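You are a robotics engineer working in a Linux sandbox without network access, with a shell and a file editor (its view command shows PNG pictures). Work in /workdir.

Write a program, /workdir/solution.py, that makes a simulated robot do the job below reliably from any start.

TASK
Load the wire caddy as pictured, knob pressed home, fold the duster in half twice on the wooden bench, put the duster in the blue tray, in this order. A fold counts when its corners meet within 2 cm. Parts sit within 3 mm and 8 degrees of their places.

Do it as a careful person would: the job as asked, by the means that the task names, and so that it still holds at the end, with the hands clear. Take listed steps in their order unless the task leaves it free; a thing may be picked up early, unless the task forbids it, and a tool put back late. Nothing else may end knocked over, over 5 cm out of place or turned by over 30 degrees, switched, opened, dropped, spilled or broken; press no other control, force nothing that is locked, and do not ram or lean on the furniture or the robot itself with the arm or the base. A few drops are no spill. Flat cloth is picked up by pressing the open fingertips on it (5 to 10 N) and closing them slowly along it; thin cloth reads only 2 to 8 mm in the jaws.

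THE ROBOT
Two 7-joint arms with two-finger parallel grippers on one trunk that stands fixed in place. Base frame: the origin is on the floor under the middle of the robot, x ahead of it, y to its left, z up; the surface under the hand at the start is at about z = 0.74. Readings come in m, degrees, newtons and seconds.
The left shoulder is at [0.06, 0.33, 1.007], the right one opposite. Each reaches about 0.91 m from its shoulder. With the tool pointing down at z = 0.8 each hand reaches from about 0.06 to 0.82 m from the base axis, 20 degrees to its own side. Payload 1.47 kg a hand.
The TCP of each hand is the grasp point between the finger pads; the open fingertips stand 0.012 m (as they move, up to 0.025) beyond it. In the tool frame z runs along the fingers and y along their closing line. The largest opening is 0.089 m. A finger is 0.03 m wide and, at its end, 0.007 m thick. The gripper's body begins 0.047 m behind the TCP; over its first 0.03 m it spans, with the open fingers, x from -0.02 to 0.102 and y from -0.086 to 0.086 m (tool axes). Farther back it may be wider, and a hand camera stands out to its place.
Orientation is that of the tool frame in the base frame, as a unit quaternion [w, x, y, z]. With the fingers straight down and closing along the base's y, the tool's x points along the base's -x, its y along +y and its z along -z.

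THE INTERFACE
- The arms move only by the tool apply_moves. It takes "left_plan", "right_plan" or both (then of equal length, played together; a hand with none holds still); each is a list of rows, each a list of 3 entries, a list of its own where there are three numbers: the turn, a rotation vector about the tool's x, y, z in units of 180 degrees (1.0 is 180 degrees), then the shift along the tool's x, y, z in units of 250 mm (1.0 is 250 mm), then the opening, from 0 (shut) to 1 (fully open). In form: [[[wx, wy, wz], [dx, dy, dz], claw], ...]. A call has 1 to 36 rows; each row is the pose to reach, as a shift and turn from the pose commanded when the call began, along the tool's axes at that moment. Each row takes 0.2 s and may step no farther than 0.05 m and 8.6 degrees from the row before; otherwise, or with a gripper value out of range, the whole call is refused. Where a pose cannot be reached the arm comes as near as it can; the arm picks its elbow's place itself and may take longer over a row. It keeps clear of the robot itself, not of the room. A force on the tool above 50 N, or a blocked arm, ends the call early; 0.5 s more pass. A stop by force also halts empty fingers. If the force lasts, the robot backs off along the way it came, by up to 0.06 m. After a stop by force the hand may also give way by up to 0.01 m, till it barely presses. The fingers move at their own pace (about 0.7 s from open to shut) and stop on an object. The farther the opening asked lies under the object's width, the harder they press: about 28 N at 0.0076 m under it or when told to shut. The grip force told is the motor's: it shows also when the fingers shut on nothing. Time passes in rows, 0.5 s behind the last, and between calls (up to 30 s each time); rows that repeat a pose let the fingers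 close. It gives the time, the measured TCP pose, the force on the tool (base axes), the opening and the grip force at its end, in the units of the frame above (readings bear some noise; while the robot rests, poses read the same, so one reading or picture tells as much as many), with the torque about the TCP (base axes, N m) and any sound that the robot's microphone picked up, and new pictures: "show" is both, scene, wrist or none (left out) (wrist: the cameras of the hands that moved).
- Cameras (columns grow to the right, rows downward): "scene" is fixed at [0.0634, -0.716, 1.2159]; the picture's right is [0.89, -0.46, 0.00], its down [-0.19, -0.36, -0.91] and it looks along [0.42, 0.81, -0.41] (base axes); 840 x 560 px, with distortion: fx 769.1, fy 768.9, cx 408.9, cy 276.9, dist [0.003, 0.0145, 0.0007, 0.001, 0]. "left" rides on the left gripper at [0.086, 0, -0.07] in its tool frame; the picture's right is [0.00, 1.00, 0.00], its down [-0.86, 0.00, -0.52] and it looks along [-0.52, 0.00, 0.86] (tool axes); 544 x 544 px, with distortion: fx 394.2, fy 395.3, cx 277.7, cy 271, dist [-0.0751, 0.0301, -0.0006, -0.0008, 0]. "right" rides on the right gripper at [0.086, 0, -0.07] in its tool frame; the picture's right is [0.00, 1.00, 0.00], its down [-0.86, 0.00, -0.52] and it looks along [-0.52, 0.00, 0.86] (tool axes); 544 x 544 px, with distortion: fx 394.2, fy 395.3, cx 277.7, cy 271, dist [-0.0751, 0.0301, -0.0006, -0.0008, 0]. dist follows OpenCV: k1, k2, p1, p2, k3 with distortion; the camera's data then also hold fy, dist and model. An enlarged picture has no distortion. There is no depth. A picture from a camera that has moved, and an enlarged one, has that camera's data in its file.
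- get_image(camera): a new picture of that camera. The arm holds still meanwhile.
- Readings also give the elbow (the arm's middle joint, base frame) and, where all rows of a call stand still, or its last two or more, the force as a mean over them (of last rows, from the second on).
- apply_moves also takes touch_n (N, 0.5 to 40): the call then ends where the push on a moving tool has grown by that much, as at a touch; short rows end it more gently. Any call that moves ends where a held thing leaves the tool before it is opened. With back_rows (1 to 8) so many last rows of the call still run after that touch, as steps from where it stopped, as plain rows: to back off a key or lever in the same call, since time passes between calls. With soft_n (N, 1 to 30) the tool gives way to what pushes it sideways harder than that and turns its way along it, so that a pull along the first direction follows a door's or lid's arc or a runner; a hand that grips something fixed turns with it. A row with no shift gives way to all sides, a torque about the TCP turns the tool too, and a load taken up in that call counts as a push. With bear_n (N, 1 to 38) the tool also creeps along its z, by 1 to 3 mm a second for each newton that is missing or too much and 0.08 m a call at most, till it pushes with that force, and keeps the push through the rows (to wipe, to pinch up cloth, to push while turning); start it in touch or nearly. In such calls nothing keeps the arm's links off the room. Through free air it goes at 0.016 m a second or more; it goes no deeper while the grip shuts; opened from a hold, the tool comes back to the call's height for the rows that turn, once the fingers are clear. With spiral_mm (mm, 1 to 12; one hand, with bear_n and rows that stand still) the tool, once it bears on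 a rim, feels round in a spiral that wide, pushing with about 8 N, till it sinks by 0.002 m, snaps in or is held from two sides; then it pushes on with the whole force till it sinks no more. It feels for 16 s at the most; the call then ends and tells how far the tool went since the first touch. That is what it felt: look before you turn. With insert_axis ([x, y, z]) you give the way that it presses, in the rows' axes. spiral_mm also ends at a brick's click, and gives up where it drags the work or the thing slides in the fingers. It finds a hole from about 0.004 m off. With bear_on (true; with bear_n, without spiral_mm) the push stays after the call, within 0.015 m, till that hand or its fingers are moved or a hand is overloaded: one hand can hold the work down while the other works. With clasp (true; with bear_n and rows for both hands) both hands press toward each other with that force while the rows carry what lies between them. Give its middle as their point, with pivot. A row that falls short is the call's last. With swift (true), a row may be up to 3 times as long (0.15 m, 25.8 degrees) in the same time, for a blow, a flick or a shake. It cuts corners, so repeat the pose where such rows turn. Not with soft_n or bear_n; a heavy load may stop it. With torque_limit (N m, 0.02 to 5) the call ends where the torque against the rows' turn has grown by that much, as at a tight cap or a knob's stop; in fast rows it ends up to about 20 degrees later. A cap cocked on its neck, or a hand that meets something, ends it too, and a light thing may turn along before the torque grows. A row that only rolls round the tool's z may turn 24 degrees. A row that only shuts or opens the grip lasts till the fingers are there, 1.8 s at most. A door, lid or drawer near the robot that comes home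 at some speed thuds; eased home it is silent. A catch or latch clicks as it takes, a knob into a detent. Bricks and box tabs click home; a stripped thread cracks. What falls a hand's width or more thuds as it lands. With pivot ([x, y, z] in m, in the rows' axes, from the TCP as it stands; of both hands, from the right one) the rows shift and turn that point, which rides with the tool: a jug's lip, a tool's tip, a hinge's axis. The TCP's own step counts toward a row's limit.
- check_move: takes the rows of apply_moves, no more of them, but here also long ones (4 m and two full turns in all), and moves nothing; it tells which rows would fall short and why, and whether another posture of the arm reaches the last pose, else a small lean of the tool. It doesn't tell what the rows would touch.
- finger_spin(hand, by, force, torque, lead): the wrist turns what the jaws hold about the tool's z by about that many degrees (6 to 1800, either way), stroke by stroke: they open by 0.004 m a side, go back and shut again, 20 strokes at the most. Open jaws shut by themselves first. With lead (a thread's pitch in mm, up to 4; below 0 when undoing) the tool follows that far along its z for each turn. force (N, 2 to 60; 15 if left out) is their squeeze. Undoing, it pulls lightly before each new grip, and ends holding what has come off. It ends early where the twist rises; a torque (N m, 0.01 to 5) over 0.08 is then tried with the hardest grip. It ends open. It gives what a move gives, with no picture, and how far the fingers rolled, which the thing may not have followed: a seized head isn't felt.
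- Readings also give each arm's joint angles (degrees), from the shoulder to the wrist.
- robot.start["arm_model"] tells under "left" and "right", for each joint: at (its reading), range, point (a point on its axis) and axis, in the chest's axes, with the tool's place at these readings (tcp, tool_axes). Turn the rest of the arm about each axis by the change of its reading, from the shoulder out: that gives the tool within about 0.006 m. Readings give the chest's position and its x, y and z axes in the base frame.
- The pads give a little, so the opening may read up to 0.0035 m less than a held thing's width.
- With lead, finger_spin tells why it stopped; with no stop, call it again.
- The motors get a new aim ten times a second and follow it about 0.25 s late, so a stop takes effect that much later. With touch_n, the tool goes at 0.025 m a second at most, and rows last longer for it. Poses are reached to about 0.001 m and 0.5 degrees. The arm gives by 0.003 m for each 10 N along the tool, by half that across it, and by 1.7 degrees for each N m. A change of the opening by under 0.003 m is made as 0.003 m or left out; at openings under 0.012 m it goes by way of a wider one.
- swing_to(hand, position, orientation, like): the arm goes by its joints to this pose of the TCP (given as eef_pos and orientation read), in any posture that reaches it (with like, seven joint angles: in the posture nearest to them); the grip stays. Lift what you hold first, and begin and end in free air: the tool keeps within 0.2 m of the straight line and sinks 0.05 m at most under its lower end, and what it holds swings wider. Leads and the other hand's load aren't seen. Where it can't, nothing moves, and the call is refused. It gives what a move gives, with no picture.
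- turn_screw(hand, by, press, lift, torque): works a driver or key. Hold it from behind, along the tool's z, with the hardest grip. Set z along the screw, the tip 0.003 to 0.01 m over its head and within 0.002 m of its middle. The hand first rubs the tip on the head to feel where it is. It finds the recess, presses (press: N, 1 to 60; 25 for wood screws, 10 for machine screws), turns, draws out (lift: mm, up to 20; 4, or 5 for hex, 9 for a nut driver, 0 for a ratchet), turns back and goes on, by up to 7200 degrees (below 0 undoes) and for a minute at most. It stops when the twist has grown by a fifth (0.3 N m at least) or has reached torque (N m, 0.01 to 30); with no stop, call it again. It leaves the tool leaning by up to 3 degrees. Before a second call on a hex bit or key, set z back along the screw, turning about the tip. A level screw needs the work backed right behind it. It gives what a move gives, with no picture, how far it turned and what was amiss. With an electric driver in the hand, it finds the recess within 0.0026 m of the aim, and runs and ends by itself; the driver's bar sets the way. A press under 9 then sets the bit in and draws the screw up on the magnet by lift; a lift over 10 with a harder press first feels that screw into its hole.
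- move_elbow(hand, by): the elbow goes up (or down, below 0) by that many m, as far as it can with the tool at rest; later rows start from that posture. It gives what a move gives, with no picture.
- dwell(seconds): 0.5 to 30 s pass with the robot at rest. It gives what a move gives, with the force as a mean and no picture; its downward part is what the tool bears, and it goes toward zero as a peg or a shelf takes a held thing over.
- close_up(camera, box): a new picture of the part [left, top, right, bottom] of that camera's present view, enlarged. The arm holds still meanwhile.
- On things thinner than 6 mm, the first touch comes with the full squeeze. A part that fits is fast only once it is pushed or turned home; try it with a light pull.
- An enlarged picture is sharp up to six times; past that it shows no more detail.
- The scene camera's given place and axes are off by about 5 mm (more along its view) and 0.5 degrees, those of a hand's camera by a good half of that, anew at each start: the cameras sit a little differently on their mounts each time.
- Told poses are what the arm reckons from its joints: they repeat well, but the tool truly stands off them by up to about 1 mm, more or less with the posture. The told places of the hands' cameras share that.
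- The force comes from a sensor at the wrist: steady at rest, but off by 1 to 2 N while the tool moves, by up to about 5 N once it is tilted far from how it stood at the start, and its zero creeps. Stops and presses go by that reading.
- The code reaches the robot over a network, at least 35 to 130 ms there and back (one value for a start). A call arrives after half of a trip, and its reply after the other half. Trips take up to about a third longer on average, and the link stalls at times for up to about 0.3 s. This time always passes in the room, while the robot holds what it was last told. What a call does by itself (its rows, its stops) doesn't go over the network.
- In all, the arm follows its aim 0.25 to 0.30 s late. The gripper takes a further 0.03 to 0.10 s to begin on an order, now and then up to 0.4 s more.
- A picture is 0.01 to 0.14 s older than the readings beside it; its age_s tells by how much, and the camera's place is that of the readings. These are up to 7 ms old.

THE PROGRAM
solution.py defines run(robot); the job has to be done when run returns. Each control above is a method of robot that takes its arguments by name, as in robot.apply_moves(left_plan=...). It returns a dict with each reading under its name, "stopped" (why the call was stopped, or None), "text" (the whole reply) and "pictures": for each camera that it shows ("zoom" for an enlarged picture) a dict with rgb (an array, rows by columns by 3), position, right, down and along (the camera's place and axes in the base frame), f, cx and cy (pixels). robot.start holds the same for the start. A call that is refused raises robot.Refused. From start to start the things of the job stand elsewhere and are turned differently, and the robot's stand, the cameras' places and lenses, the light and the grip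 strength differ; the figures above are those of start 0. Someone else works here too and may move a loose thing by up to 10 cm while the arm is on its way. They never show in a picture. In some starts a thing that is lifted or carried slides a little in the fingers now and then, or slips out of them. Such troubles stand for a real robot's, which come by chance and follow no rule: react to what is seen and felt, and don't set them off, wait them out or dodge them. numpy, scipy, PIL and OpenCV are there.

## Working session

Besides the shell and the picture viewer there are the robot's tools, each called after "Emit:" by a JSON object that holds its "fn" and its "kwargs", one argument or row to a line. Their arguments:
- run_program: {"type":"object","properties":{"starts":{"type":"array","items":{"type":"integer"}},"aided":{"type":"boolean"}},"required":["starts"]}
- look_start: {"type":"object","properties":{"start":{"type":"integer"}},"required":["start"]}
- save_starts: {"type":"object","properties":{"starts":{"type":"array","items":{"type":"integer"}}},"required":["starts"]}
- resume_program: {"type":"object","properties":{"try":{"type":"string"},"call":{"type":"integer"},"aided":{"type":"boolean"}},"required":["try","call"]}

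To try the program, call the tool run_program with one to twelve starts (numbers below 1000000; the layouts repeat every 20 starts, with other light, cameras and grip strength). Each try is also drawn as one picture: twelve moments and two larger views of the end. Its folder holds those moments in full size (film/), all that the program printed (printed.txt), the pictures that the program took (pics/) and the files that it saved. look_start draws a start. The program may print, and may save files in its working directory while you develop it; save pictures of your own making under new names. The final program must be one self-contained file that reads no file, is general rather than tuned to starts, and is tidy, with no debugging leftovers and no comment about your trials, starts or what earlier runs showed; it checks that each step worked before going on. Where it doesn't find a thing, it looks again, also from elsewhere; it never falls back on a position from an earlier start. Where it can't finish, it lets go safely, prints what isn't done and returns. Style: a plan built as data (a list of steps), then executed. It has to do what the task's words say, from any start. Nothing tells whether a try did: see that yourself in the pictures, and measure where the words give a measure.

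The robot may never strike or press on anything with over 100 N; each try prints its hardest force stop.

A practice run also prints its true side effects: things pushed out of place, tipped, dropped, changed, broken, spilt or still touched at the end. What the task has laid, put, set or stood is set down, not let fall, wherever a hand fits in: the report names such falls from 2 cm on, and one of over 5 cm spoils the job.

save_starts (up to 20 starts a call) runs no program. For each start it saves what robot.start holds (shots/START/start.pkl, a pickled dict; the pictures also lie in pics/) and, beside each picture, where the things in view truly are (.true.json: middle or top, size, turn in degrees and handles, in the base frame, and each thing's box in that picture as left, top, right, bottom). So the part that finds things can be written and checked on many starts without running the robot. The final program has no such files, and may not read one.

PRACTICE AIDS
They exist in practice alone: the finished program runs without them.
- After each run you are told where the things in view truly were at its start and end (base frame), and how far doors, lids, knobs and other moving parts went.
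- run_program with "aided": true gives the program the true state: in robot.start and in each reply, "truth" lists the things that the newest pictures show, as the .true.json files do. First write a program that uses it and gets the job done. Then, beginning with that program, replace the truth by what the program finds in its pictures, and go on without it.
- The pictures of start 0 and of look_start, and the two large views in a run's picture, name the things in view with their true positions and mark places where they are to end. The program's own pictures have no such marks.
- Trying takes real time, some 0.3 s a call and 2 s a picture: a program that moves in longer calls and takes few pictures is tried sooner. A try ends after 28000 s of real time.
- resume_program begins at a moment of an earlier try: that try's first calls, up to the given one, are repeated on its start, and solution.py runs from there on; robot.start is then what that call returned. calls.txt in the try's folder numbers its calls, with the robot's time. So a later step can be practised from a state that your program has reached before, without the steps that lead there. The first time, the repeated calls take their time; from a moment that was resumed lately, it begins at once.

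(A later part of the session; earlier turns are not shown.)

View /tmp/v402.png

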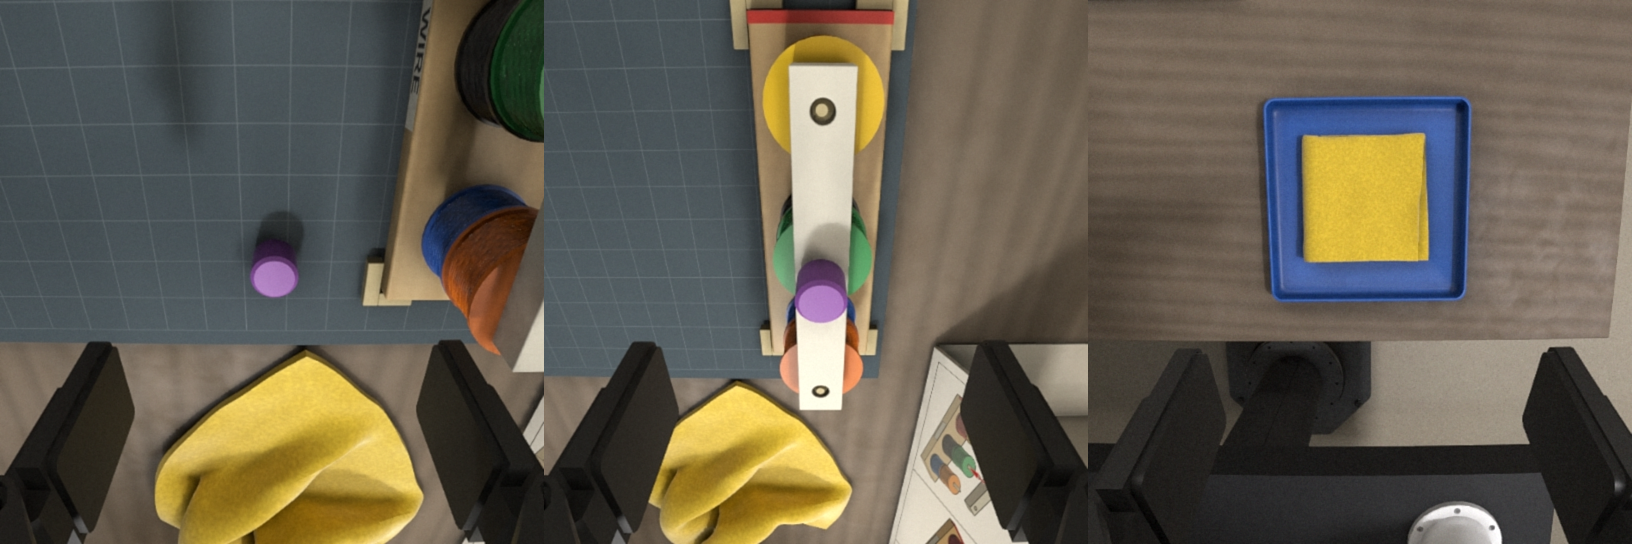

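Emit:
{"fn": "run_program", "kwargs": {
  "starts": [412,413,414,415,416,417,418,419,420,421,422,423]
}}

```text
start 412: the program ran to its end; ended at 438 s after 234 calls; force stops 0; side effects: none; picture: runs/048_start412/film.png
truly, at the start (base frame, m): wire reel middle [0.508, 0.479, 0.763], turned -90.0 degrees; wire reel middle [0.505, 0.331, 0.763], turned 25.0 degrees; wire reel middle [0.421, 0.525, 0.763], turned -60.0 degrees; wire reel middle [0.508, 0.395, 0.763], turned -90.0 degrees; wire reel middle [0.428, 0.311, 0.763], turned -90.0 degrees; wire reel middle [0.428, 0.395, 0.763], turned -90.0 degrees; top bar middle [0.569, 0.417, 0.758], turned -90.0 degrees; knob middle [0.365, 0.27, 0.75], turned 87.0 degrees; duster middle [0.56, 0.101, 0.758], its own corners [[0.5, 0.115, 0.743], [0.542, 0.033, 0.743], [0.653, 0.019, 0.743], [0.581, 0.25, 0.746]], 44% lying open; wooden bench top [0.745, 0.115, 0.74], turned -90.0 degrees; blue tray top [0.489, -0.25, 0.744], turned -94.0 degrees; wire caddy board middle [0.54, 0.395, 0.748], turned -90.0 degrees; wire caddy middle [0.645, 0.395, 0.793], turned -90.0 degrees; red plug middle [0.619, 0.576, 0.746], turned -1.0 degrees; blue tray middle [0.489, -0.25, 0.752], turned -94.0 degrees; wire caddy leaflet middle [0.808, 0.14, 0.873], turned -91.0 degrees
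truly, at the end (base frame, m): wire reel middle [0.646, 0.462, 0.775], turned -90.0 degrees; wire reel middle [0.646, 0.396, 0.775], turned 24.0 degrees; wire reel middle [0.645, 0.33, 0.775], turned -59.0 degrees; wire reel middle [0.646, 0.461, 0.799], turned -90.0 degrees; wire reel middle [0.646, 0.395, 0.799], turned -91.0 degrees; wire reel middle [0.645, 0.33, 0.799], turned -89.0 degrees; top bar middle [0.645, 0.396, 0.818], turned -90.0 degrees; knob middle [0.645, 0.396, 0.834], turned 166.0 degrees; duster middle [0.492, -0.249, 0.756], its own corners [[0.42, -0.295, 0.766], [0.427, -0.307, 0.747], [0.423, -0.306, 0.753], [0.422, -0.309, 0.76]], 26% lying open; wooden bench top [0.745, 0.115, 0.74], turned -90.0 degrees; blue tray top [0.489, -0.25, 0.744], turned -94.0 degrees; wire caddy board middle [0.54, 0.395, 0.748], turned -90.0 degrees; blue tray middle [0.489, -0.25, 0.752], turned -94.0 degrees; red plug middle [0.619, 0.576, 0.746], turned -1.0 degrees; wire caddy middle [0.645, 0.396, 0.793], turned -90.0 degrees; red plug middle [0.661, 0.576, 0.746], turned -179.0 degrees
The caddy is loaded, and the duster lies folded in the tray.

start 413: the program ran to its end; ended at 385 s after 213 calls; force stops 0; side effects: none; picture: runs/048_start413/film.png
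truly, at the start (base frame, m): wire reel middle [0.44, 0.487, 0.763], turned 103.0 degrees; wire reel middle [0.445, 0.281, 0.763], turned -180.0 degrees; wire reel middle [0.38, 0.263, 0.763], turned -171.0 degrees; wire reel middle [0.458, 0.395, 0.763], turned -90.0 degrees; wire reel middle [0.351, 0.335, 0.763], turned -176.0 degrees; wire reel middle [0.344, 0.404, 0.763], turned 12.0 degrees; top bar middle [0.519, 0.417, 0.758], turned -90.0 degrees; knob middle [0.471, 0.329, 0.759], turned 116.0 degrees; duster middle [0.51, 0.101, 0.758], its own corners [[0.45, 0.115, 0.743], [0.492, 0.033, 0.743], [0.603, 0.019, 0.743], [0.531, 0.25, 0.746]], 44% lying open; wooden bench top [0.695, 0.115, 0.74], turned -90.0 degrees; blue tray top [0.441, -0.257, 0.744], turned -87.0 degrees; wire caddy board middle [0.49, 0.395, 0.748], turned -90.0 degrees; wire caddy leaflet middle [0.785, 0.085, 0.873], turned -92.0 degrees; wire caddy middle [0.595, 0.395, 0.793], turned -90.0 degrees; red plug middle [0.569, 0.576, 0.746], turned -1.0 degrees; blue tray middle [0.441, -0.257, 0.752], turned -87.0 degrees
truly, at the end (base frame, m): wire reel middle [0.596, 0.461, 0.775], turned 102.0 degrees; wire reel middle [0.596, 0.396, 0.775], turned -164.0 degrees; wire reel middle [0.596, 0.329, 0.775], turned -170.0 degrees; wire reel middle [0.596, 0.461, 0.799], turned -89.0 degrees; wire reel middle [0.596, 0.396, 0.799], turned -171.0 degrees; wire reel middle [0.596, 0.329, 0.799], turned 13.0 degrees; top bar middle [0.596, 0.396, 0.818], turned -90.0 degrees; knob middle [0.596, 0.395, 0.834], turned 103.0 degrees; duster middle [0.44, -0.254, 0.756], its own corners [[0.379, -0.31, 0.765], [0.38, -0.319, 0.747], [0.378, -0.322, 0.753], [0.378, -0.321, 0.762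]], 27% lying open; wooden bench top [0.695, 0.115, 0.74], turned -90.0 degrees; blue tray top [0.441, -0.257, 0.744], turned -87.0 degrees; wire caddy board middle [0.49, 0.395, 0.748], turned -90.0 degrees; blue tray middle [0.441, -0.257, 0.752], turned -87.0 degrees; red plug middle [0.569, 0.576, 0.746], turned -1.0 degrees; wire caddy middle [0.596, 0.395, 0.793], turned -90.0 degrees; red plug middle [0.611, 0.576, 0.746], turned -179.0 degrees
The caddy is loaded, and the duster lies folded in the tray.

start 414: the program ran to its end; ended at 445 s after 245 calls; force stops 0; side effects: none; picture: runs/048_start414/film.png
truly, at the start (base frame, m): wire reel middle [0.458, 0.429, 0.763], turned -90.0 degrees; wire reel middle [0.458, 0.261, 0.763], turned -90.0 degrees; wire reel middle [0.524, 0.225, 0.763], turned 174.0 degrees; wire reel middle [0.458, 0.345, 0.763], turned -90.0 degrees; wire reel middle [0.36, 0.247, 0.763], turned -124.0 degrees; wire reel middle [0.379, 0.396, 0.763], turned 151.0 degrees; top bar middle [0.519, 0.367, 0.758], turned -90.0 degrees; knob middle [0.472, 0.505, 0.75], turned 12.0 degrees; duster middle [0.51, 0.051, 0.758], its own corners [[0.45, 0.065, 0.743], [0.492, -0.017, 0.743], [0.603, -0.031, 0.743], [0.531, 0.2, 0.746]], 44% lying open; wooden bench top [0.695, 0.065, 0.74], turned -90.0 degrees; blue tray top [0.422, -0.309, 0.744], turned -90.0 degrees; wire caddy board middle [0.49, 0.345, 0.748], turned -90.0 degrees; red plug middle [0.569, 0.526, 0.746], turned -1.0 degrees; wire caddy middle [0.595, 0.345, 0.793], turned -90.0 degrees; wire caddy leaflet middle [0.763, 0.07, 0.873], turned -90.0 degrees; red plug middle [0.611, 0.526, 0.746], turned -179.0 degrees
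truly, at the end (base frame, m): wire reel middle [0.596, 0.411, 0.775], turned -90.0 degrees; wire reel middle [0.596, 0.344, 0.775], turned -90.0 degrees; wire reel middle [0.595, 0.279, 0.775], turned 160.0 degrees; wire reel middle [0.596, 0.411, 0.799], turned -90.0 degrees; wire reel middle [0.596, 0.345, 0.799], turned -124.0 degrees; wire reel middle [0.596, 0.279, 0.799], turned 155.0 degrees; top bar middle [0.596, 0.345, 0.818], turned -90.0 degrees; knob middle [0.596, 0.345, 0.834], turned 149.0 degrees; duster middle [0.422, -0.304, 0.756], its own corners [[0.357, -0.355, 0.768], [0.361, -0.368, 0.747], [0.358, -0.369, 0.753], [0.357, -0.368, 0.763]], 27% lying open; blue tray top [0.422, -0.309, 0.744], turned -90.0 degrees; blue tray middle [0.422, -0.309, 0.752], turned -90.0 degrees; wire caddy board middle [0.49, 0.345, 0.748], turned -90.0 degrees; red plug middle [0.569, 0.526, 0.746], turned -1.0 degrees; wire caddy middle [0.596, 0.345, 0.793], turned -90.0 degrees; red plug middle [0.611, 0.526, 0.746], turned -179.0 degrees; red lead middle [0.59, 0.608, 0.743]
The caddy is loaded, and the duster lies folded in the tray.

start 415: the program ran to its end; ended at 656 s after 312 calls; force stops 0; side effects: none; picture: runs/048_start415/film.png
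truly, at the start (base frame, m): wire reel middle [0.395, 0.406, 0.763], turned -33.0 degrees; wire reel middle [0.437, 0.177, 0.763], turned 165.0 degrees; wire reel middle [0.296, 0.385, 0.763], turned -137.0 degrees; wire reel middle [0.408, 0.295, 0.763], turned -90.0 degrees; wire reel middle [0.279, 0.177, 0.76], turned 52.0 degrees; wire reel middle [0.367, 0.148, 0.759], turned 96.0 degrees; top bar middle [0.47, 0.369, 0.758], turned 81.0 degrees; knob middle [0.352, 0.203, 0.759], turned 69.0 degrees; duster middle [0.46, 0.001, 0.758], its own corners [[0.4, 0.015, 0.743], [0.442, -0.067, 0.743], [0.554, -0.081, 0.743], [0.481, 0.15, 0.746]], 44% lying open; wooden bench top [0.645, 0.015, 0.74], turned -90.0 degrees; blue tray top [0.398, -0.336, 0.744], turned -82.0 degrees; wire caddy board middle [0.44, 0.295, 0.748], turned -90.0 degrees; wire caddy middle [0.545, 0.295, 0.793], turned -90.0 degrees; red plug middle [0.519, 0.476, 0.746], turned -1.0 degrees; red plug middle [0.561, 0.476, 0.746], turned -179.0 degrees; black plug middle [0.594, 0.476, 0.746], turned -1.0 degrees
truly, at the end (base frame, m): wire reel middle [0.545, 0.362, 0.775], turned -34.0 degrees; wire reel middle [0.546, 0.297, 0.775], turned 164.0 degrees; wire reel middle [0.545, 0.231, 0.775], turned -138.0 degrees; wire reel middle [0.545, 0.362, 0.799], turned -46.0 degrees; wire reel middle [0.545, 0.296, 0.799], turned -51.0 degrees; wire reel middle [0.545, 0.231, 0.799], turned 95.0 degrees; top bar middle [0.546, 0.296, 0.818], turned 90.0 degrees; knob middle [0.546, 0.296, 0.834], turned 73.0 degrees; duster middle [0.398, -0.331, 0.757], its own corners [[0.344, -0.407, 0.747], [0.34, -0.399, 0.767], [0.356, -0.409, 0.759], [0.355, -0.407, 0.753]], 27% lying open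; wooden bench top [0.645, 0.015, 0.74], turned -90.0 degrees; blue tray top [0.398, -0.336, 0.744], turned -82.0 degrees; blue tray middle [0.398, -0.336, 0.752], turned -82.0 degrees; red plug middle [0.519, 0.476, 0.746], turned -1.0 degrees; wire caddy board middle [0.44, 0.295, 0.748], turned -90.0 degrees; red plug middle [0.561, 0.476, 0.746], turned -179.0 degrees; red lead middle [0.54, 0.558, 0.743]
The caddy is loaded, and the duster lies folded in the tray.

start 416: the program ran to its end; ended at 529 s after 261 calls; force stops 0; side effects: none; picture: runs/048_start416/film.png
truly, at the start (base frame, m): wire reel middle [0.413, 0.399, 0.763], turned 27.0 degrees; wire reel middle [0.408, 0.211, 0.763], turned -90.0 degrees; wire reel middle [0.296, 0.421, 0.763], turned 31.0 degrees; wire reel middle [0.408, 0.295, 0.763], turned -90.0 degrees; wire reel middle [0.299, 0.178, 0.763], turned 180.0 degrees; wire reel middle [0.304, 0.275, 0.763], turned 57.0 degrees; top bar middle [0.469, 0.317, 0.758], turned -90.0 degrees; knob middle [0.469, 0.187, 0.759], turned -90.0 degrees; duster middle [0.46, 0.001, 0.758], its own corners [[0.4, 0.015, 0.743], [0.442, -0.067, 0.743], [0.554, -0.081, 0.743], [0.481, 0.15, 0.746]], 44% lying open; wooden bench top [0.645, 0.015, 0.74], turned -90.0 degrees; blue tray top [0.405, -0.377, 0.744], turned -90.0 degrees; wire caddy leaflet middle [0.717, 0.007, 0.873], turned -91.0 degrees; wire caddy board middle [0.44, 0.295, 0.748], turned -90.0 degrees; red plug middle [0.519, 0.476, 0.746], turned -1.0 degrees; wire caddy middle [0.545, 0.295, 0.793], turned -90.0 degrees; red plug middle [0.561, 0.476, 0.746], turned -179.0 degrees
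truly, at the end (base frame, m): wire reel middle [0.545, 0.361, 0.775], turned -3.0 degrees; wire reel middle [0.545, 0.295, 0.775], turned -26.0 degrees; wire reel middle [0.546, 0.229, 0.775], turned 30.0 degrees; wire reel middle [0.546, 0.36, 0.799], turned -90.0 degrees; wire reel middle [0.545, 0.295, 0.799], turned 180.0 degrees; wire reel middle [0.546, 0.23, 0.799], turned 56.0 degrees; top bar middle [0.546, 0.295, 0.818], turned -90.0 degrees; knob middle [0.546, 0.295, 0.834], turned -89.0 degrees; duster middle [0.467, -0.039, 0.75], its own corners [[0.465, 0.067, 0.748], [0.552, -0.177, 0.743], [0.432, -0.161, 0.757], [0.527, 0.063, 0.744]], 48% lying open; wooden bench top [0.645, 0.015, 0.74], turned -90.0 degrees; blue tray top [0.405, -0.377, 0.744], turned -90.0 degrees; wire caddy board middle [0.44, 0.295, 0.748], turned -90.0 degrees; wire caddy middle [0.546, 0.295, 0.793], turned -90.0 degrees; wire caddy leaflet middle [0.717, 0.007, 0.873], turned -91.0 degrees; blue tray middle [0.405, -0.377, 0.752], turned -90.0 degrees; red plug middle [0.561, 0.476, 0.746], turned -179.0 degrees
Stopped, because the duster is no longer where it was. Not done: duster spread flat; duster folded once; duster folded twice; duster in the tray; duster seen folded in the tray, hands clear.

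start 417: the program ran to its end; ended at 383 s after 201 calls; force stops 0; side effects: none; picture: runs/048_start417/film.png
truly, at the start (base frame, m): wire reel middle [0.458, 0.479, 0.763], turned -90.0 degrees; wire reel middle [0.458, 0.311, 0.763], turned -90.0 degrees; wire reel middle [0.393, 0.492, 0.763], turned 8.0 degrees; wire reel middle [0.458, 0.395, 0.763], turned -90.0 degrees; wire reel middle [0.362, 0.276, 0.763], turned -57.0 degrees; wire reel middle [0.372, 0.422, 0.763], turned -177.0 degrees; top bar middle [0.519, 0.417, 0.758], turned -90.0 degrees; knob middle [0.41, 0.377, 0.759], turned -175.0 degrees; duster middle [0.51, 0.101, 0.758], its own corners [[0.45, 0.115, 0.743], [0.492, 0.033, 0.743], [0.603, 0.019, 0.743], [0.531, 0.25, 0.746]], 44% lying open; wooden bench top [0.695, 0.115, 0.74], turned -90.0 degrees; blue tray top [0.445, -0.254, 0.744], turned -90.0 degrees; wire caddy board middle [0.49, 0.395, 0.748], turned -90.0 degrees; red plug middle [0.569, 0.576, 0.746], turned -1.0 degrees; wire caddy middle [0.595, 0.395, 0.793], turned -90.0 degrees; red plug middle [0.611, 0.576, 0.746], turned -179.0 degrees; black plug middle [0.644, 0.576, 0.746], turned -1.0 degrees
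truly, at the end (base frame, m): wire reel middle [0.596, 0.461, 0.775], turned -120.0 degrees; wire reel middle [0.596, 0.395, 0.775], turned -90.0 degrees; wire reel middle [0.596, 0.328, 0.775], turned 8.0 degrees; wire reel middle [0.595, 0.461, 0.799], turned -75.0 degrees; wire reel middle [0.595, 0.395, 0.799], turned -57.0 degrees; wire reel middle [0.596, 0.33, 0.799], turned -177.0 degrees; top bar middle [0.595, 0.395, 0.818], turned -90.0 degrees; knob middle [0.596, 0.395, 0.834], turned -175.0 degrees; duster middle [0.441, -0.251, 0.756], its own corners [[0.377, -0.303, 0.765], [0.377, -0.31, 0.747], [0.374, -0.314, 0.753], [0.375, -0.315, 0.761]], 26% lying open; wooden bench top [0.695, 0.115, 0.74], turned -90.0 degrees; blue tray top [0.445, -0.254, 0.744], turned -90.0 degrees; wire caddy board middle [0.49, 0.395, 0.748], turned -90.0 degrees; blue tray middle [0.445, -0.254, 0.752], turned -90.0 degrees; red plug middle [0.569, 0.576, 0.746], turned -1.0 degrees; wire caddy middle [0.596, 0.395, 0.793], turned -90.0 degrees; red plug middle [0.611, 0.576, 0.746], turned -179.0 degrees
The caddy is loaded, and the duster lies folded in the tray.

start 418: the program ran to its end; ended at 383 s after 205 calls; force stops 0; side effects: none; picture: runs/048_start418/film.png
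truly, at the start (base frame, m): wire reel middle [0.458, 0.479, 0.763], turned -90.0 degrees; wire reel middle [0.456, 0.291, 0.763], turned -94.0 degrees; wire reel middle [0.378, 0.479, 0.763], turned -90.0 degrees; wire reel middle [0.458, 0.395, 0.763], turned -90.0 degrees; wire reel middle [0.347, 0.319, 0.763], turned 169.0 degrees; wire reel middle [0.341, 0.406, 0.763], turned 24.0 degrees; top bar middle [0.519, 0.417, 0.758], turned -90.0 degrees; knob middle [0.508, 0.306, 0.759], turned -46.0 degrees; duster middle [0.51, 0.101, 0.758], its own corners [[0.45, 0.115, 0.743], [0.492, 0.033, 0.743], [0.603, 0.019, 0.743], [0.531, 0.25, 0.746]], 44% lying open; wooden bench top [0.695, 0.115, 0.74], turned -90.0 degrees; blue tray top [0.437, -0.26, 0.744], turned -81.0 degrees; wire caddy board middle [0.49, 0.395, 0.748], turned -90.0 degrees; red plug middle [0.569, 0.576, 0.746], turned -1.0 degrees; wire caddy middle [0.595, 0.395, 0.793], turned -90.0 degrees; red plug middle [0.611, 0.576, 0.746], turned -179.0 degrees; wire caddy leaflet middle [0.768, 0.119, 0.873], turned -92.0 degrees
truly, at the end (base frame, m): wire reel middle [0.595, 0.462, 0.775], turned -90.0 degrees; wire reel middle [0.595, 0.395, 0.775], turned -64.0 degrees; wire reel middle [0.596, 0.33, 0.775], turned -90.0 degrees; wire reel middle [0.596, 0.461, 0.799], turned -90.0 degrees; wire reel middle [0.596, 0.396, 0.799], turned 169.0 degrees; wire reel middle [0.596, 0.33, 0.799], turned 21.0 degrees; top bar middle [0.595, 0.395, 0.818], turned -90.0 degrees; knob middle [0.595, 0.396, 0.834], turned -46.0 degrees; duster middle [0.438, -0.259, 0.756], its own corners [[0.382, -0.32, 0.765], [0.385, -0.33, 0.748], [0.383, -0.331, 0.753], [0.384, -0.334, 0.762]], 26%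 lying open; wooden bench top [0.695, 0.115, 0.74], turned -90.0 degrees; blue tray top [0.437, -0.26, 0.744], turned -81.0 degrees; wire caddy board middle [0.49, 0.395, 0.748], turned -90.0 degrees; blue tray middle [0.437, -0.26, 0.752], turned -81.0 degrees; red plug middle [0.569, 0.576, 0.746], turned -1.0 degrees; wire caddy middle [0.595, 0.396, 0.793], turned -90.0 degrees; red plug middle [0.611, 0.576, 0.746], turned -179.0 degrees
The caddy is loaded, and the duster lies folded in the tray.

start 419: the program ran to its end; ended at 424 s after 231 calls; force stops 0; side effects: none; picture: runs/048_start419/film.png
truly, at the start (base frame, m): wire reel middle [0.508, 0.529, 0.763], turned -90.0 degrees; wire reel middle [0.494, 0.346, 0.763], turned -52.0 degrees; wire reel middle [0.404, 0.561, 0.763], turned -5.0 degrees; wire reel middle [0.48, 0.459, 0.763], turned 161.0 degrees; wire reel middle [0.427, 0.385, 0.763], turned 79.0 degrees; wire reel middle [0.399, 0.461, 0.763], turned 36.0 degrees; top bar middle [0.569, 0.467, 0.758], turned -90.0 degrees; knob middle [0.513, 0.603, 0.75], turned -1.0 degrees; duster middle [0.56, 0.151, 0.758], its own corners [[0.5, 0.165, 0.743], [0.542, 0.083, 0.743], [0.653, 0.069, 0.743], [0.581, 0.3, 0.746]], 44% lying open; wooden bench top [0.745, 0.165, 0.74], turned -90.0 degrees; blue tray top [0.49, -0.195, 0.744], turned -97.0 degrees; wire caddy board middle [0.54, 0.445, 0.748], turned -90.0 degrees; wire caddy middle [0.645, 0.445, 0.793], turned -90.0 degrees; red plug middle [0.619, 0.626, 0.746], turned -1.0 degrees; blue tray middle [0.49, -0.195, 0.752], turned -97.0 degrees; red plug middle [0.661, 0.626, 0.746], turned -179.0 degrees
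truly, at the end (base frame, m): wire reel middle [0.646, 0.513, 0.775], turned -90.0 degrees; wire reel middle [0.646, 0.446, 0.775], turned -52.0 degrees; wire reel middle [0.646, 0.379, 0.775], turned -6.0 degrees; wire reel middle [0.645, 0.512, 0.799], turned 161.0 degrees; wire reel middle [0.645, 0.446, 0.799], turned 79.0 degrees; wire reel middle [0.645, 0.38, 0.799], turned 36.0 degrees; top bar middle [0.645, 0.446, 0.818], turned -90.0 degrees; knob middle [0.645, 0.446, 0.834], turned 29.0 degrees; duster middle [0.488, -0.191, 0.756], its own corners [[0.421, -0.238, 0.765], [0.42, -0.246, 0.747], [0.417, -0.25, 0.753], [0.418, -0.251, 0.762]], 26% lying open; wooden bench top [0.745, 0.165, 0.74], turned -90.0 degrees; blue tray top [0.49, -0.195, 0.744], turned -97.0 degrees; wire caddy board middle [0.54, 0.445, 0.748], turned -90.0 degrees; wire caddy middle [0.645, 0.446, 0.793], turned -90.0 degrees; blue tray middle [0.49, -0.195, 0.752], turned -97.0 degrees; red plug middle [0.619, 0.626, 0.746], turned -1.0 degrees
The caddy is loaded, and the duster lies folded in the tray.

start 420: the program ran to its end; ended at 445 s after 231 calls; force stops 0; side effects: none; picture: runs/048_start420/film.png
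truly, at the start (base frame, m): wire reel middle [0.408, 0.529, 0.763], turned -90.0 degrees; wire reel middle [0.424, 0.344, 0.763], turned -171.0 degrees; wire reel middle [0.281, 0.517, 0.76], turned -162.0 degrees; wire reel middle [0.398, 0.469, 0.763], turned -7.0 degrees; wire reel middle [0.321, 0.338, 0.763], turned 103.0 degrees; wire reel middle [0.328, 0.445, 0.763], turned -90.0 degrees; top bar middle [0.469, 0.467, 0.758], turned -90.0 degrees; knob middle [0.355, 0.397, 0.759], turned -98.0 degrees; duster middle [0.46, 0.151, 0.758], its own corners [[0.4, 0.165, 0.743], [0.442, 0.083, 0.743], [0.553, 0.069, 0.743], [0.481, 0.3, 0.746]], 44% lying open; wooden bench top [0.645, 0.165, 0.74], turned -90.0 degrees; blue tray top [0.39, -0.197, 0.744], turned -88.0 degrees; blue tray middle [0.39, -0.197, 0.752], turned -88.0 degrees; wire caddy leaflet middle [0.726, 0.152, 0.873], turned -89.0 degrees; wire caddy board middle [0.44, 0.445, 0.748], turned -90.0 degrees; wire caddy middle [0.545, 0.445, 0.793], turned -90.0 degrees; red plug middle [0.519, 0.626, 0.746], turned -1.0 degrees
truly, at the end (base frame, m): wire reel middle [0.545, 0.51, 0.775], turned -90.0 degrees; wire reel middle [0.546, 0.445, 0.775], turned -162.0 degrees; wire reel middle [0.546, 0.38, 0.775], turned -89.0 degrees; wire reel middle [0.545, 0.511, 0.799], turned -6.0 degrees; wire reel middle [0.546, 0.445, 0.799], turned 99.0 degrees; wire reel middle [0.546, 0.38, 0.799], turned -89.0 degrees; top bar middle [0.546, 0.445, 0.818], turned -90.0 degrees; knob middle [0.546, 0.445, 0.834], turned -97.0 degrees; duster middle [0.388, -0.192, 0.756], its own corners [[0.328, -0.248, 0.765], [0.329, -0.258, 0.748], [0.325, -0.261, 0.753], [0.329, -0.262, 0.762]], 27%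 lying open; wooden bench top [0.645, 0.165, 0.74], turned -90.0 degrees; blue tray top [0.39, -0.197, 0.744], turned -88.0 degrees; wire caddy board middle [0.44, 0.445, 0.748], turned -90.0 degrees; wire caddy middle [0.546, 0.445, 0.793], turned -90.0 degrees; red plug middle [0.561, 0.626, 0.746], turned -179.0 degrees; blue tray middle [0.39, -0.197, 0.752], turned -88.0 degrees; black plug middle [0.594, 0.626, 0.746], turned -1.0 degrees
The caddy is loaded, and the duster lies folded in the tray.

start 421: the program ran to its end; ended at 460 s after 247 calls; force stops 0; side effects: none; picture: runs/048_start421/film.png
truly, at the start (base frame, m): wire reel middle [0.408, 0.429, 0.763], turned -90.0 degrees; wire reel middle [0.449, 0.491, 0.759], turned -2.0 degrees; wire reel middle [0.279, 0.463, 0.759], turned -16.0 degrees; wire reel middle [0.408, 0.345, 0.763], turned -90.0 degrees; wire reel middle [0.373, 0.247, 0.763], turned 178.0 degrees; wire reel middle [0.299, 0.364, 0.763], turned 95.0 degrees; top bar middle [0.469, 0.367, 0.758], turned -90.0 degrees; knob middle [0.365, 0.489, 0.75], turned 2.0 degrees; duster middle [0.46, 0.051, 0.758], its own corners [[0.4, 0.065, 0.743], [0.442, -0.017, 0.743], [0.553, -0.031, 0.743], [0.481, 0.2, 0.746]], 44% lying open; wooden bench top [0.645, 0.065, 0.74], turned -90.0 degrees; blue tray top [0.398, -0.299, 0.744], turned -88.0 degrees; wire caddy board middle [0.44, 0.345, 0.748], turned -90.0 degrees; wire caddy leaflet middle [0.707, 0.031, 0.873], turned -90.0 degrees; wire caddy middle [0.545, 0.345, 0.793], turned -90.0 degrees; red plug middle [0.519, 0.526, 0.746], turned -1.0 degrees; red plug middle [0.561, 0.526, 0.746], turned -179.0 degrees
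truly, at the end (base frame, m): wire reel middle [0.545, 0.412, 0.775], turned -90.0 degrees; wire reel middle [0.545, 0.346, 0.775], turned -2.0 degrees; wire reel middle [0.546, 0.279, 0.775], turned 169.0 degrees; wire reel middle [0.545, 0.412, 0.799], turned -90.0 degrees; wire reel middle [0.546, 0.345, 0.799], turned 178.0 degrees; wire reel middle [0.546, 0.28, 0.799], turned 95.0 degrees; top bar middle [0.545, 0.346, 0.818], turned -90.0 degrees; knob middle [0.546, 0.346, 0.834], turned -150.0 degrees; duster middle [0.395, -0.295, 0.757], its own corners [[0.334, -0.352, 0.765], [0.339, -0.362, 0.749], [0.332, -0.355, 0.752], [0.334, -0.366, 0.761]], 26% lying open; wooden bench top [0.645, 0.065, 0.74], turned -90.0 degrees; blue tray top [0.398, -0.299, 0.744], turned -88.0 degrees; wire caddy board middle [0.44, 0.345, 0.748], turned -90.0 degrees; blue tray middle [0.398, -0.299, 0.752], turned -88.0 degrees; red plug middle [0.519, 0.526, 0.746], turned -1.0 degrees; wire caddy middle [0.546, 0.346, 0.793], turned -90.0 degrees; red plug middle [0.561, 0.526, 0.746], turned -179.0 degrees
The caddy is loaded, and the duster lies folded in the tray.

start 422: the program ran to its end; ended at 402 s after 215 calls; force stops 0; side effects: none; picture: runs/048_start422/film.png
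truly, at the start (base frame, m): wire reel middle [0.493, 0.552, 0.763], turned 86.0 degrees; wire reel middle [0.492, 0.314, 0.763], turned -177.0 degrees; wire reel middle [0.428, 0.529, 0.763], turned -90.0 degrees; wire reel middle [0.508, 0.445, 0.763], turned -90.0 degrees; wire reel middle [0.383, 0.305, 0.76], turned 54.0 degrees; wire reel middle [0.433, 0.409, 0.763], turned 26.0 degrees; top bar middle [0.569, 0.467, 0.758], turned -90.0 degrees; knob middle [0.564, 0.361, 0.759], turned -54.0 degrees; duster middle [0.56, 0.151, 0.758], its own corners [[0.5, 0.165, 0.743], [0.542, 0.083, 0.743], [0.653, 0.069, 0.743], [0.581, 0.3, 0.746]], 44% lying open; wooden bench top [0.745, 0.165, 0.74], turned -90.0 degrees; blue tray top [0.508, -0.215, 0.744], turned -90.0 degrees; wire caddy board middle [0.54, 0.445, 0.748], turned -90.0 degrees; blue tray middle [0.508, -0.215, 0.752], turned -90.0 degrees; wire caddy leaflet middle [0.824, 0.125, 0.873], turned -91.0 degrees; wire caddy middle [0.645, 0.445, 0.793], turned -90.0 degrees; red plug middle [0.619, 0.626, 0.746], turned -1.0 degrees
truly, at the end (base frame, m): wire reel middle [0.645, 0.512, 0.775], turned 86.0 degrees; wire reel middle [0.645, 0.445, 0.775], turned -176.0 degrees; wire reel middle [0.645, 0.38, 0.775], turned -105.0 degrees; wire reel middle [0.645, 0.512, 0.799], turned -90.0 degrees; wire reel middle [0.645, 0.446, 0.799], turned 97.0 degrees; wire reel middle [0.645, 0.38, 0.799], turned 25.0 degrees; top bar middle [0.645, 0.446, 0.818], turned -90.0 degrees; knob middle [0.645, 0.446, 0.834], turned -54.0 degrees; duster middle [0.508, -0.213, 0.756], its own corners [[0.444, -0.267, 0.765], [0.445, -0.274, 0.748], [0.442, -0.274, 0.753], [0.442, -0.279, 0.76]], 26%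 lying open; wooden bench top [0.745, 0.165, 0.74], turned -90.0 degrees; blue tray top [0.508, -0.215, 0.744], turned -90.0 degrees; wire caddy board middle [0.54, 0.445, 0.748], turned -90.0 degrees; wire caddy middle [0.645, 0.446, 0.793], turned -90.0 degrees; blue tray middle [0.508, -0.215, 0.752], turned -90.0 degrees; red plug middle [0.619, 0.626, 0.746], turned -1.0 degrees
The caddy is loaded, and the duster lies folded in the tray.

start 423: the program ran to its end; ended at 414 s after 240 calls; force stops 5, the hardest at 70 N; side effects: caddy knob on the floor; picture: runs/048_start423/film.png
truly, at the start (base frame, m): wire reel middle [0.463, 0.492, 0.763], turned 175.0 degrees; wire reel middle [0.508, 0.311, 0.763], turned -90.0 degrees; wire reel middle [0.379, 0.515, 0.759], turned 121.0 degrees; wire reel middle [0.508, 0.395, 0.763], turned -90.0 degrees; wire reel middle [0.432, 0.283, 0.763], turned -178.0 degrees; wire reel middle [0.381, 0.372, 0.76], turned 90.0 degrees; top bar middle [0.569, 0.417, 0.758], turned -90.0 degrees; knob middle [0.381, 0.433, 0.75], turned -89.0 degrees; duster middle [0.56, 0.101, 0.758], its own corners [[0.5, 0.115, 0.743], [0.542, 0.033, 0.743], [0.653, 0.019, 0.743], [0.581, 0.25, 0.746]], 44% lying open; wooden bench top [0.745, 0.115, 0.74], turned -90.0 degrees; blue tray top [0.481, -0.267, 0.744], turned -93.0 degrees; wire caddy board middle [0.54, 0.395, 0.748], turned -90.0 degrees; red plug middle [0.619, 0.576, 0.746], turned -1.0 degrees; wire caddy middle [0.645, 0.395, 0.793], turned -90.0 degrees; red plug middle [0.661, 0.576, 0.746], turned -179.0 degrees; red lead middle [0.64, 0.658, 0.743]
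truly, at the end (base frame, m): wire reel middle [0.646, 0.462, 0.775], turned 175.0 degrees; wire reel middle [0.646, 0.395, 0.775], turned -50.0 degrees; wire reel middle [0.645, 0.33, 0.775], turned -162.0 degrees; wire reel middle [0.645, 0.461, 0.799], turned -90.0 degrees; wire reel middle [0.645, 0.395, 0.799], turned -178.0 degrees; wire reel middle [0.645, 0.33, 0.799], turned 171.0 degrees; top bar middle [0.645, 0.396, 0.818], turned -90.0 degrees; duster middle [0.56, 0.101, 0.758], its own corners [[0.5, 0.115, 0.743], [0.542, 0.033, 0.743], [0.653, 0.019, 0.743], [0.581, 0.25, 0.746]], 44% lying open; wooden bench top [0.745, 0.115, 0.74], turned -90.0 degrees; blue tray top [0.481, -0.267, 0.744], turned -93.0 degrees; red lead middle [0.64, 0.658, 0.743]; red plug middle [0.619, 0.576, 0.746], turned -1.0 degrees; blue tray middle [0.481, -0.267, 0.752], turned -93.0 degrees; red plug middle [0.661, 0.576, 0.746], turned -179.0 degrees; black lead middle [0.715, 0.658, 0.743]; black plug middle [0.694, 0.576, 0.746], turned -1.0 degrees
Stopped, because the knob is not in sight. Not done: knob on the middle post; knob pressed home; duster spread flat; duster folded once; duster folded twice; duster in the tray; duster seen folded in the tray, hands clear.
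```

View /workdir/runs/048_start416/film.png

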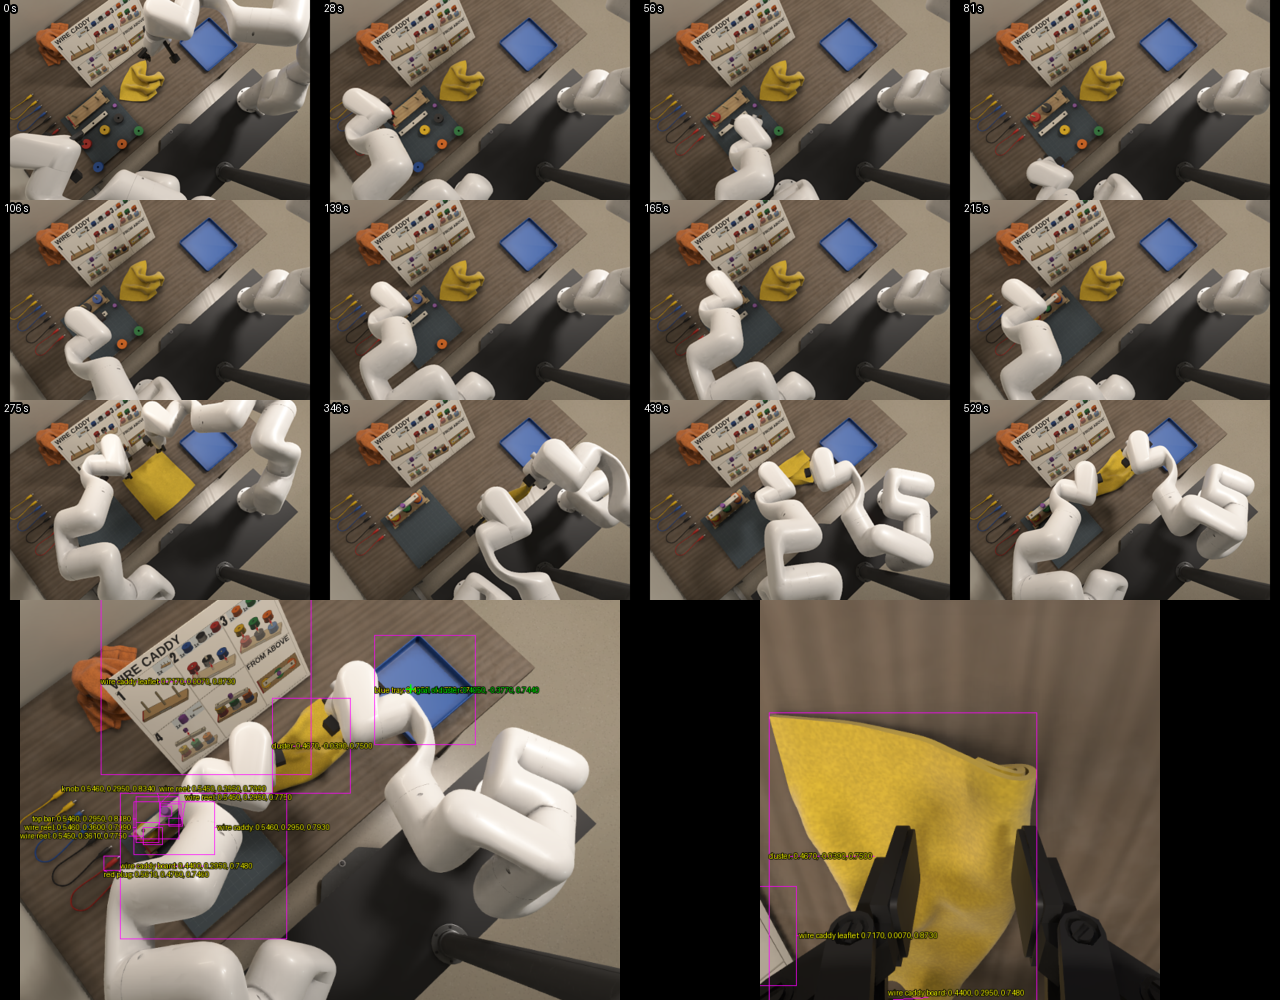

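View /workdir/runs/048_start423/film.png

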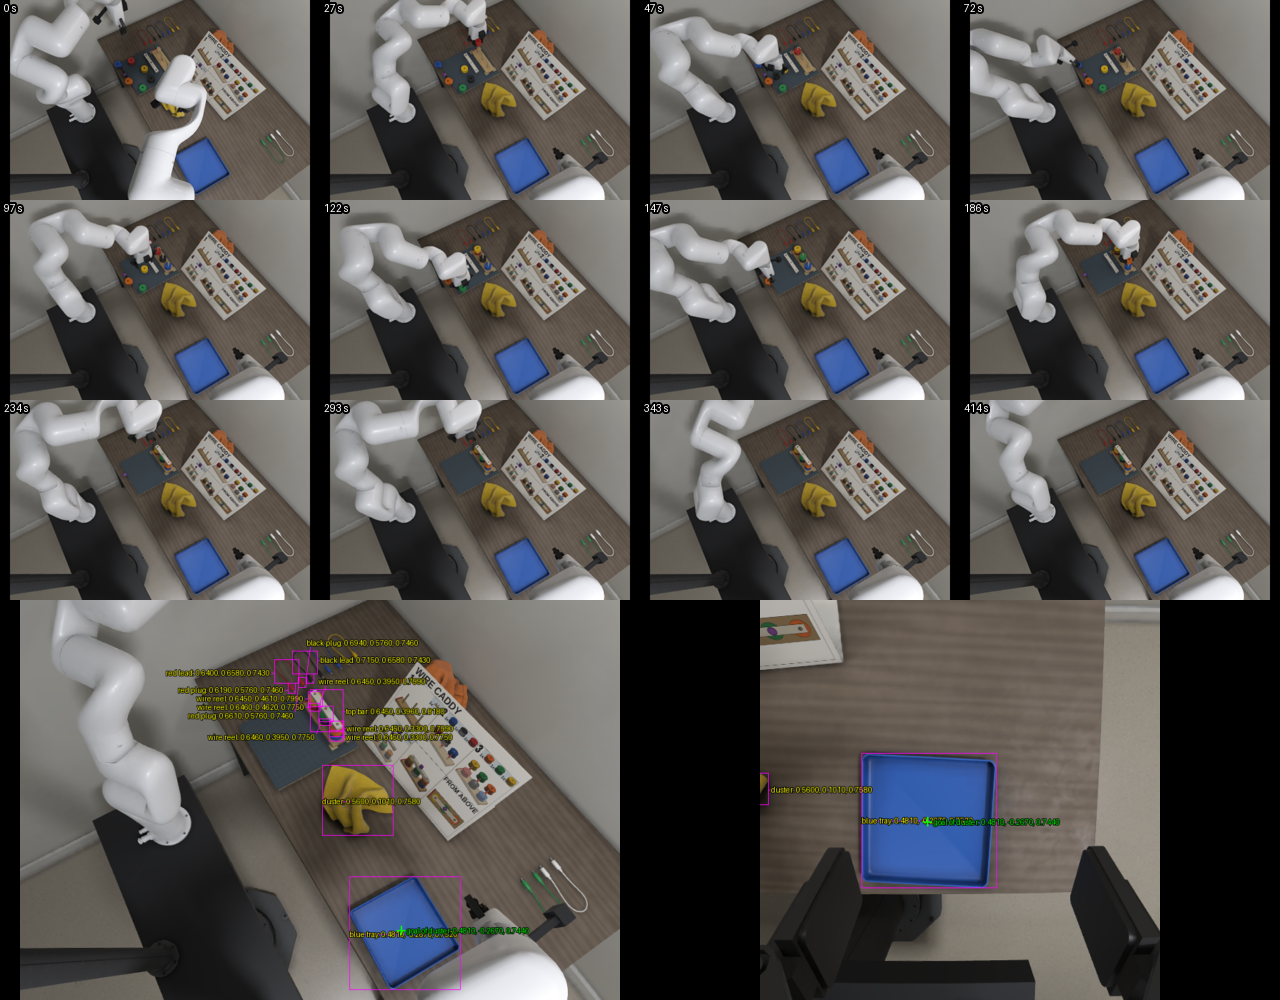

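```bash
cd /workdir; ls dev dev/src; cat dev/build.py; sed -n 125,240p runs/048_start423/calls.txt | tr '\n' ';'; echo; ls runs/048_start423/pics | grep png | tr '\n' ' '
```

```text
dev:
ba.pkl
ba.py
build.py
cs.py
data.py
exp.py
exp_fold2.py
exp_fold2b.py
f2.py
f3.py
f4.py
f5.py
fing.pkl
fingers_fit.py
fingers_fit2.py
g1.py
g2.py
h1.py
hook.py
hv.py
k1.py
k2.py
k3.py
k4.py
k5.py
k6.py
knobs.pkl
knobs_r.pkl
lg.py
lib0.py
mv.py
pk.py
pv.py
qs.py
rs.py
sl.py
sm.py
sol.py
src
src_016
src_041
src_043
t1.py
t10.py
t11.py
t12.py
t13.py
t14.py
t15.py
t16.py
t17.py
t2.py
t3.py
t4.py
t5.py
t6.py
t7.py
t8.py
t9.py
v0.py
vw.py
x_e1.py
x_f2.py
x_far.py
x_m1.py
x_m2.py
x_m3.py
x_m4.py
x_m5.py
x_n1.py
x_r1.py
x_r2.py
x_s2.py
x_s3.py
x_scoop.py
x_t1.py
x_t2.py
x_t3.py
x_t3r.py
x_t4.py
zm.py

dev/src:
10_geometry.py
20_view.py
30_find.py
40_rig.py
50_caddy.py
60_duster.py
70_run.py
import glob,sys
src=''.join(open(f).read() for f in sorted(glob.glob('/workdir/dev/src/*.py'))).rstrip()+'\n'
open('/workdir/dev/sol.py','w').write(src)
if __name__=='__main__' and len(sys.argv)>1 and sys.argv[1] in('dev','final'):
    extra=''.join('\n'+a+'\n' for a in sys.argv[2:])
    open('/workdir/solution.py','w').write(src+(open('/workdir/dev/hook.py').read()+extra if sys.argv[1]=='dev' else ''))
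125 210.3 s apply_moves;126 212.8 s apply_moves;127 214.0 s apply_moves;128 215.5 s apply_moves;129 215.6 s get_image;130 219.3 s apply_moves;131 219.3 s get_image;132 221.6 s apply_moves;133 223.4 s apply_moves;134 225.2 s apply_moves;135 227.0 s apply_moves;136 230.3 s apply_moves;137 230.4 s get_image;138 234.3 s apply_moves;139 234.3 s get_image;140 239.8 s apply_moves;141 239.9 s get_image;142 242.3 s apply_moves;143 244.2 s apply_moves;144 246.4 s apply_moves;145 248.0 s apply_moves;146 249.3 s check_move;147 253.7 s apply_moves;148 255.3 s apply_moves;149 257.2 s apply_moves;150 259.2 s apply_moves;151 261.0 s apply_moves;152 261.0 s get_image;153 263.7 s apply_moves;154 263.7 s get_image;155 267.2 s apply_moves;156 267.2 s get_image;157 271.4 s apply_moves;158 271.5 s get_image;159 274.1 s apply_moves;160 274.1 s get_image;161 278.5 s apply_moves;162 278.6 s get_image;163 283.3 s apply_moves;164 283.4 s get_image;165 285.1 s apply_moves;166 287.1 s apply_moves;167 290.0 s apply_moves;168 290.0 s get_image;169 293.2 s apply_moves;170 293.2 s get_image;171 296.0 s apply_moves;172 296.0 s get_image;173 298.6 s apply_moves;174 298.7 s get_image;175 302.1 s apply_moves;176 302.1 s get_image;177 304.7 s apply_moves;178 304.8 s get_image;179 309.1 s apply_moves;180 309.1 s get_image;181 313.8 s apply_moves;182 313.9 s get_image;183 316.4 s apply_moves;184 317.6 s apply_moves;185 320.2 s apply_moves;186 320.3 s get_image;187 323.4 s apply_moves;188 323.5 s get_image;189 325.4 s apply_moves;190 325.4 s get_image;191 328.3 s apply_moves;192 328.3 s get_image;193 331.8 s apply_moves;194 331.8 s get_image;195 334.5 s apply_moves;196 334.5 s get_image;197 338.1 s apply_moves;198 338.1 s get_image;199 342.9 s apply_moves;200 342.9 s get_image;201 344.7 s apply_moves;202 346.0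 s apply_moves;203 349.4 s apply_moves;204 349.4 s get_image;205 353.5 s apply_moves;206 353.5 s get_image;207 356.1 s apply_moves;208 356.2 s get_image;209 359.7 s apply_moves;210 359.7 s get_image;211 363.1 s apply_moves;212 363.2 s get_image;213 365.8 s apply_moves;214 365.8 s get_image;215 370.2 s apply_moves;216 370.3 s get_image;217 375.0 s apply_moves;218 375.0 s get_image;219 377.6 s apply_moves;220 378.8 s apply_moves;221 381.0 s apply_moves;222 383.6 s swing_to;223 386.8 s apply_moves;224 386.8 s get_image;225 390.4 s apply_moves;226 390.4 s get_image;227 393.0 s apply_moves;228 393.1 s get_image;229 396.5 s apply_moves;230 396.5 s get_image;231 400.7 s apply_moves;232 400.8 s get_image;233 402.6 s apply_moves;234 402.7 s get_image;235 406.2 s apply_moves;236 406.3 s get_image;237 411.0 s apply_moves;238 411.0 s get_image;239 412.7 s apply_moves;240 413.9 s apply_moves;
000_left.png 000_right.png 000_scene.png 002_right.png 005_left.png 007_left.png 009_left.png 012_left.png 014_left.png 022_left.png 029_left.png 032_left.png 034_left.png 037_left.png 044_left.png 052_left.png 055_left.png 062_left.png 070_left.png 073_left.png 080_left.png 088_left.png 090_left.png 098_left.png 105_left.png 107_left.png 110_left.png 112_left.png 114_left.png 127_left.png 134_left.png 141_left.png 143_left.png 150_left.png 157_left.png 159_left.png 166_left.png 169_left.png 171_left.png 183_left.png 186_left.png 188_left.png 190_left.png 192_left.png 195_left.png 197_left.png 201_left.png 203_left.png 206_left.png 208_left.png 210_left.png 212_left.png 215_left.png 217_left.png 221_left.png 223_left.png 225_left.png 228_left.png 230_left.png 232_left.png 234_left.png 237_left.png 241_left.png 243_left.png 245_left.png 247_left.png 250_left.png 252_left.png 254_left.png 256_left.png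 263_left.png 265_left.png 267_left.png 269_left.png 271_left.png 273_left.png 276_left.png 278_left.png 
```

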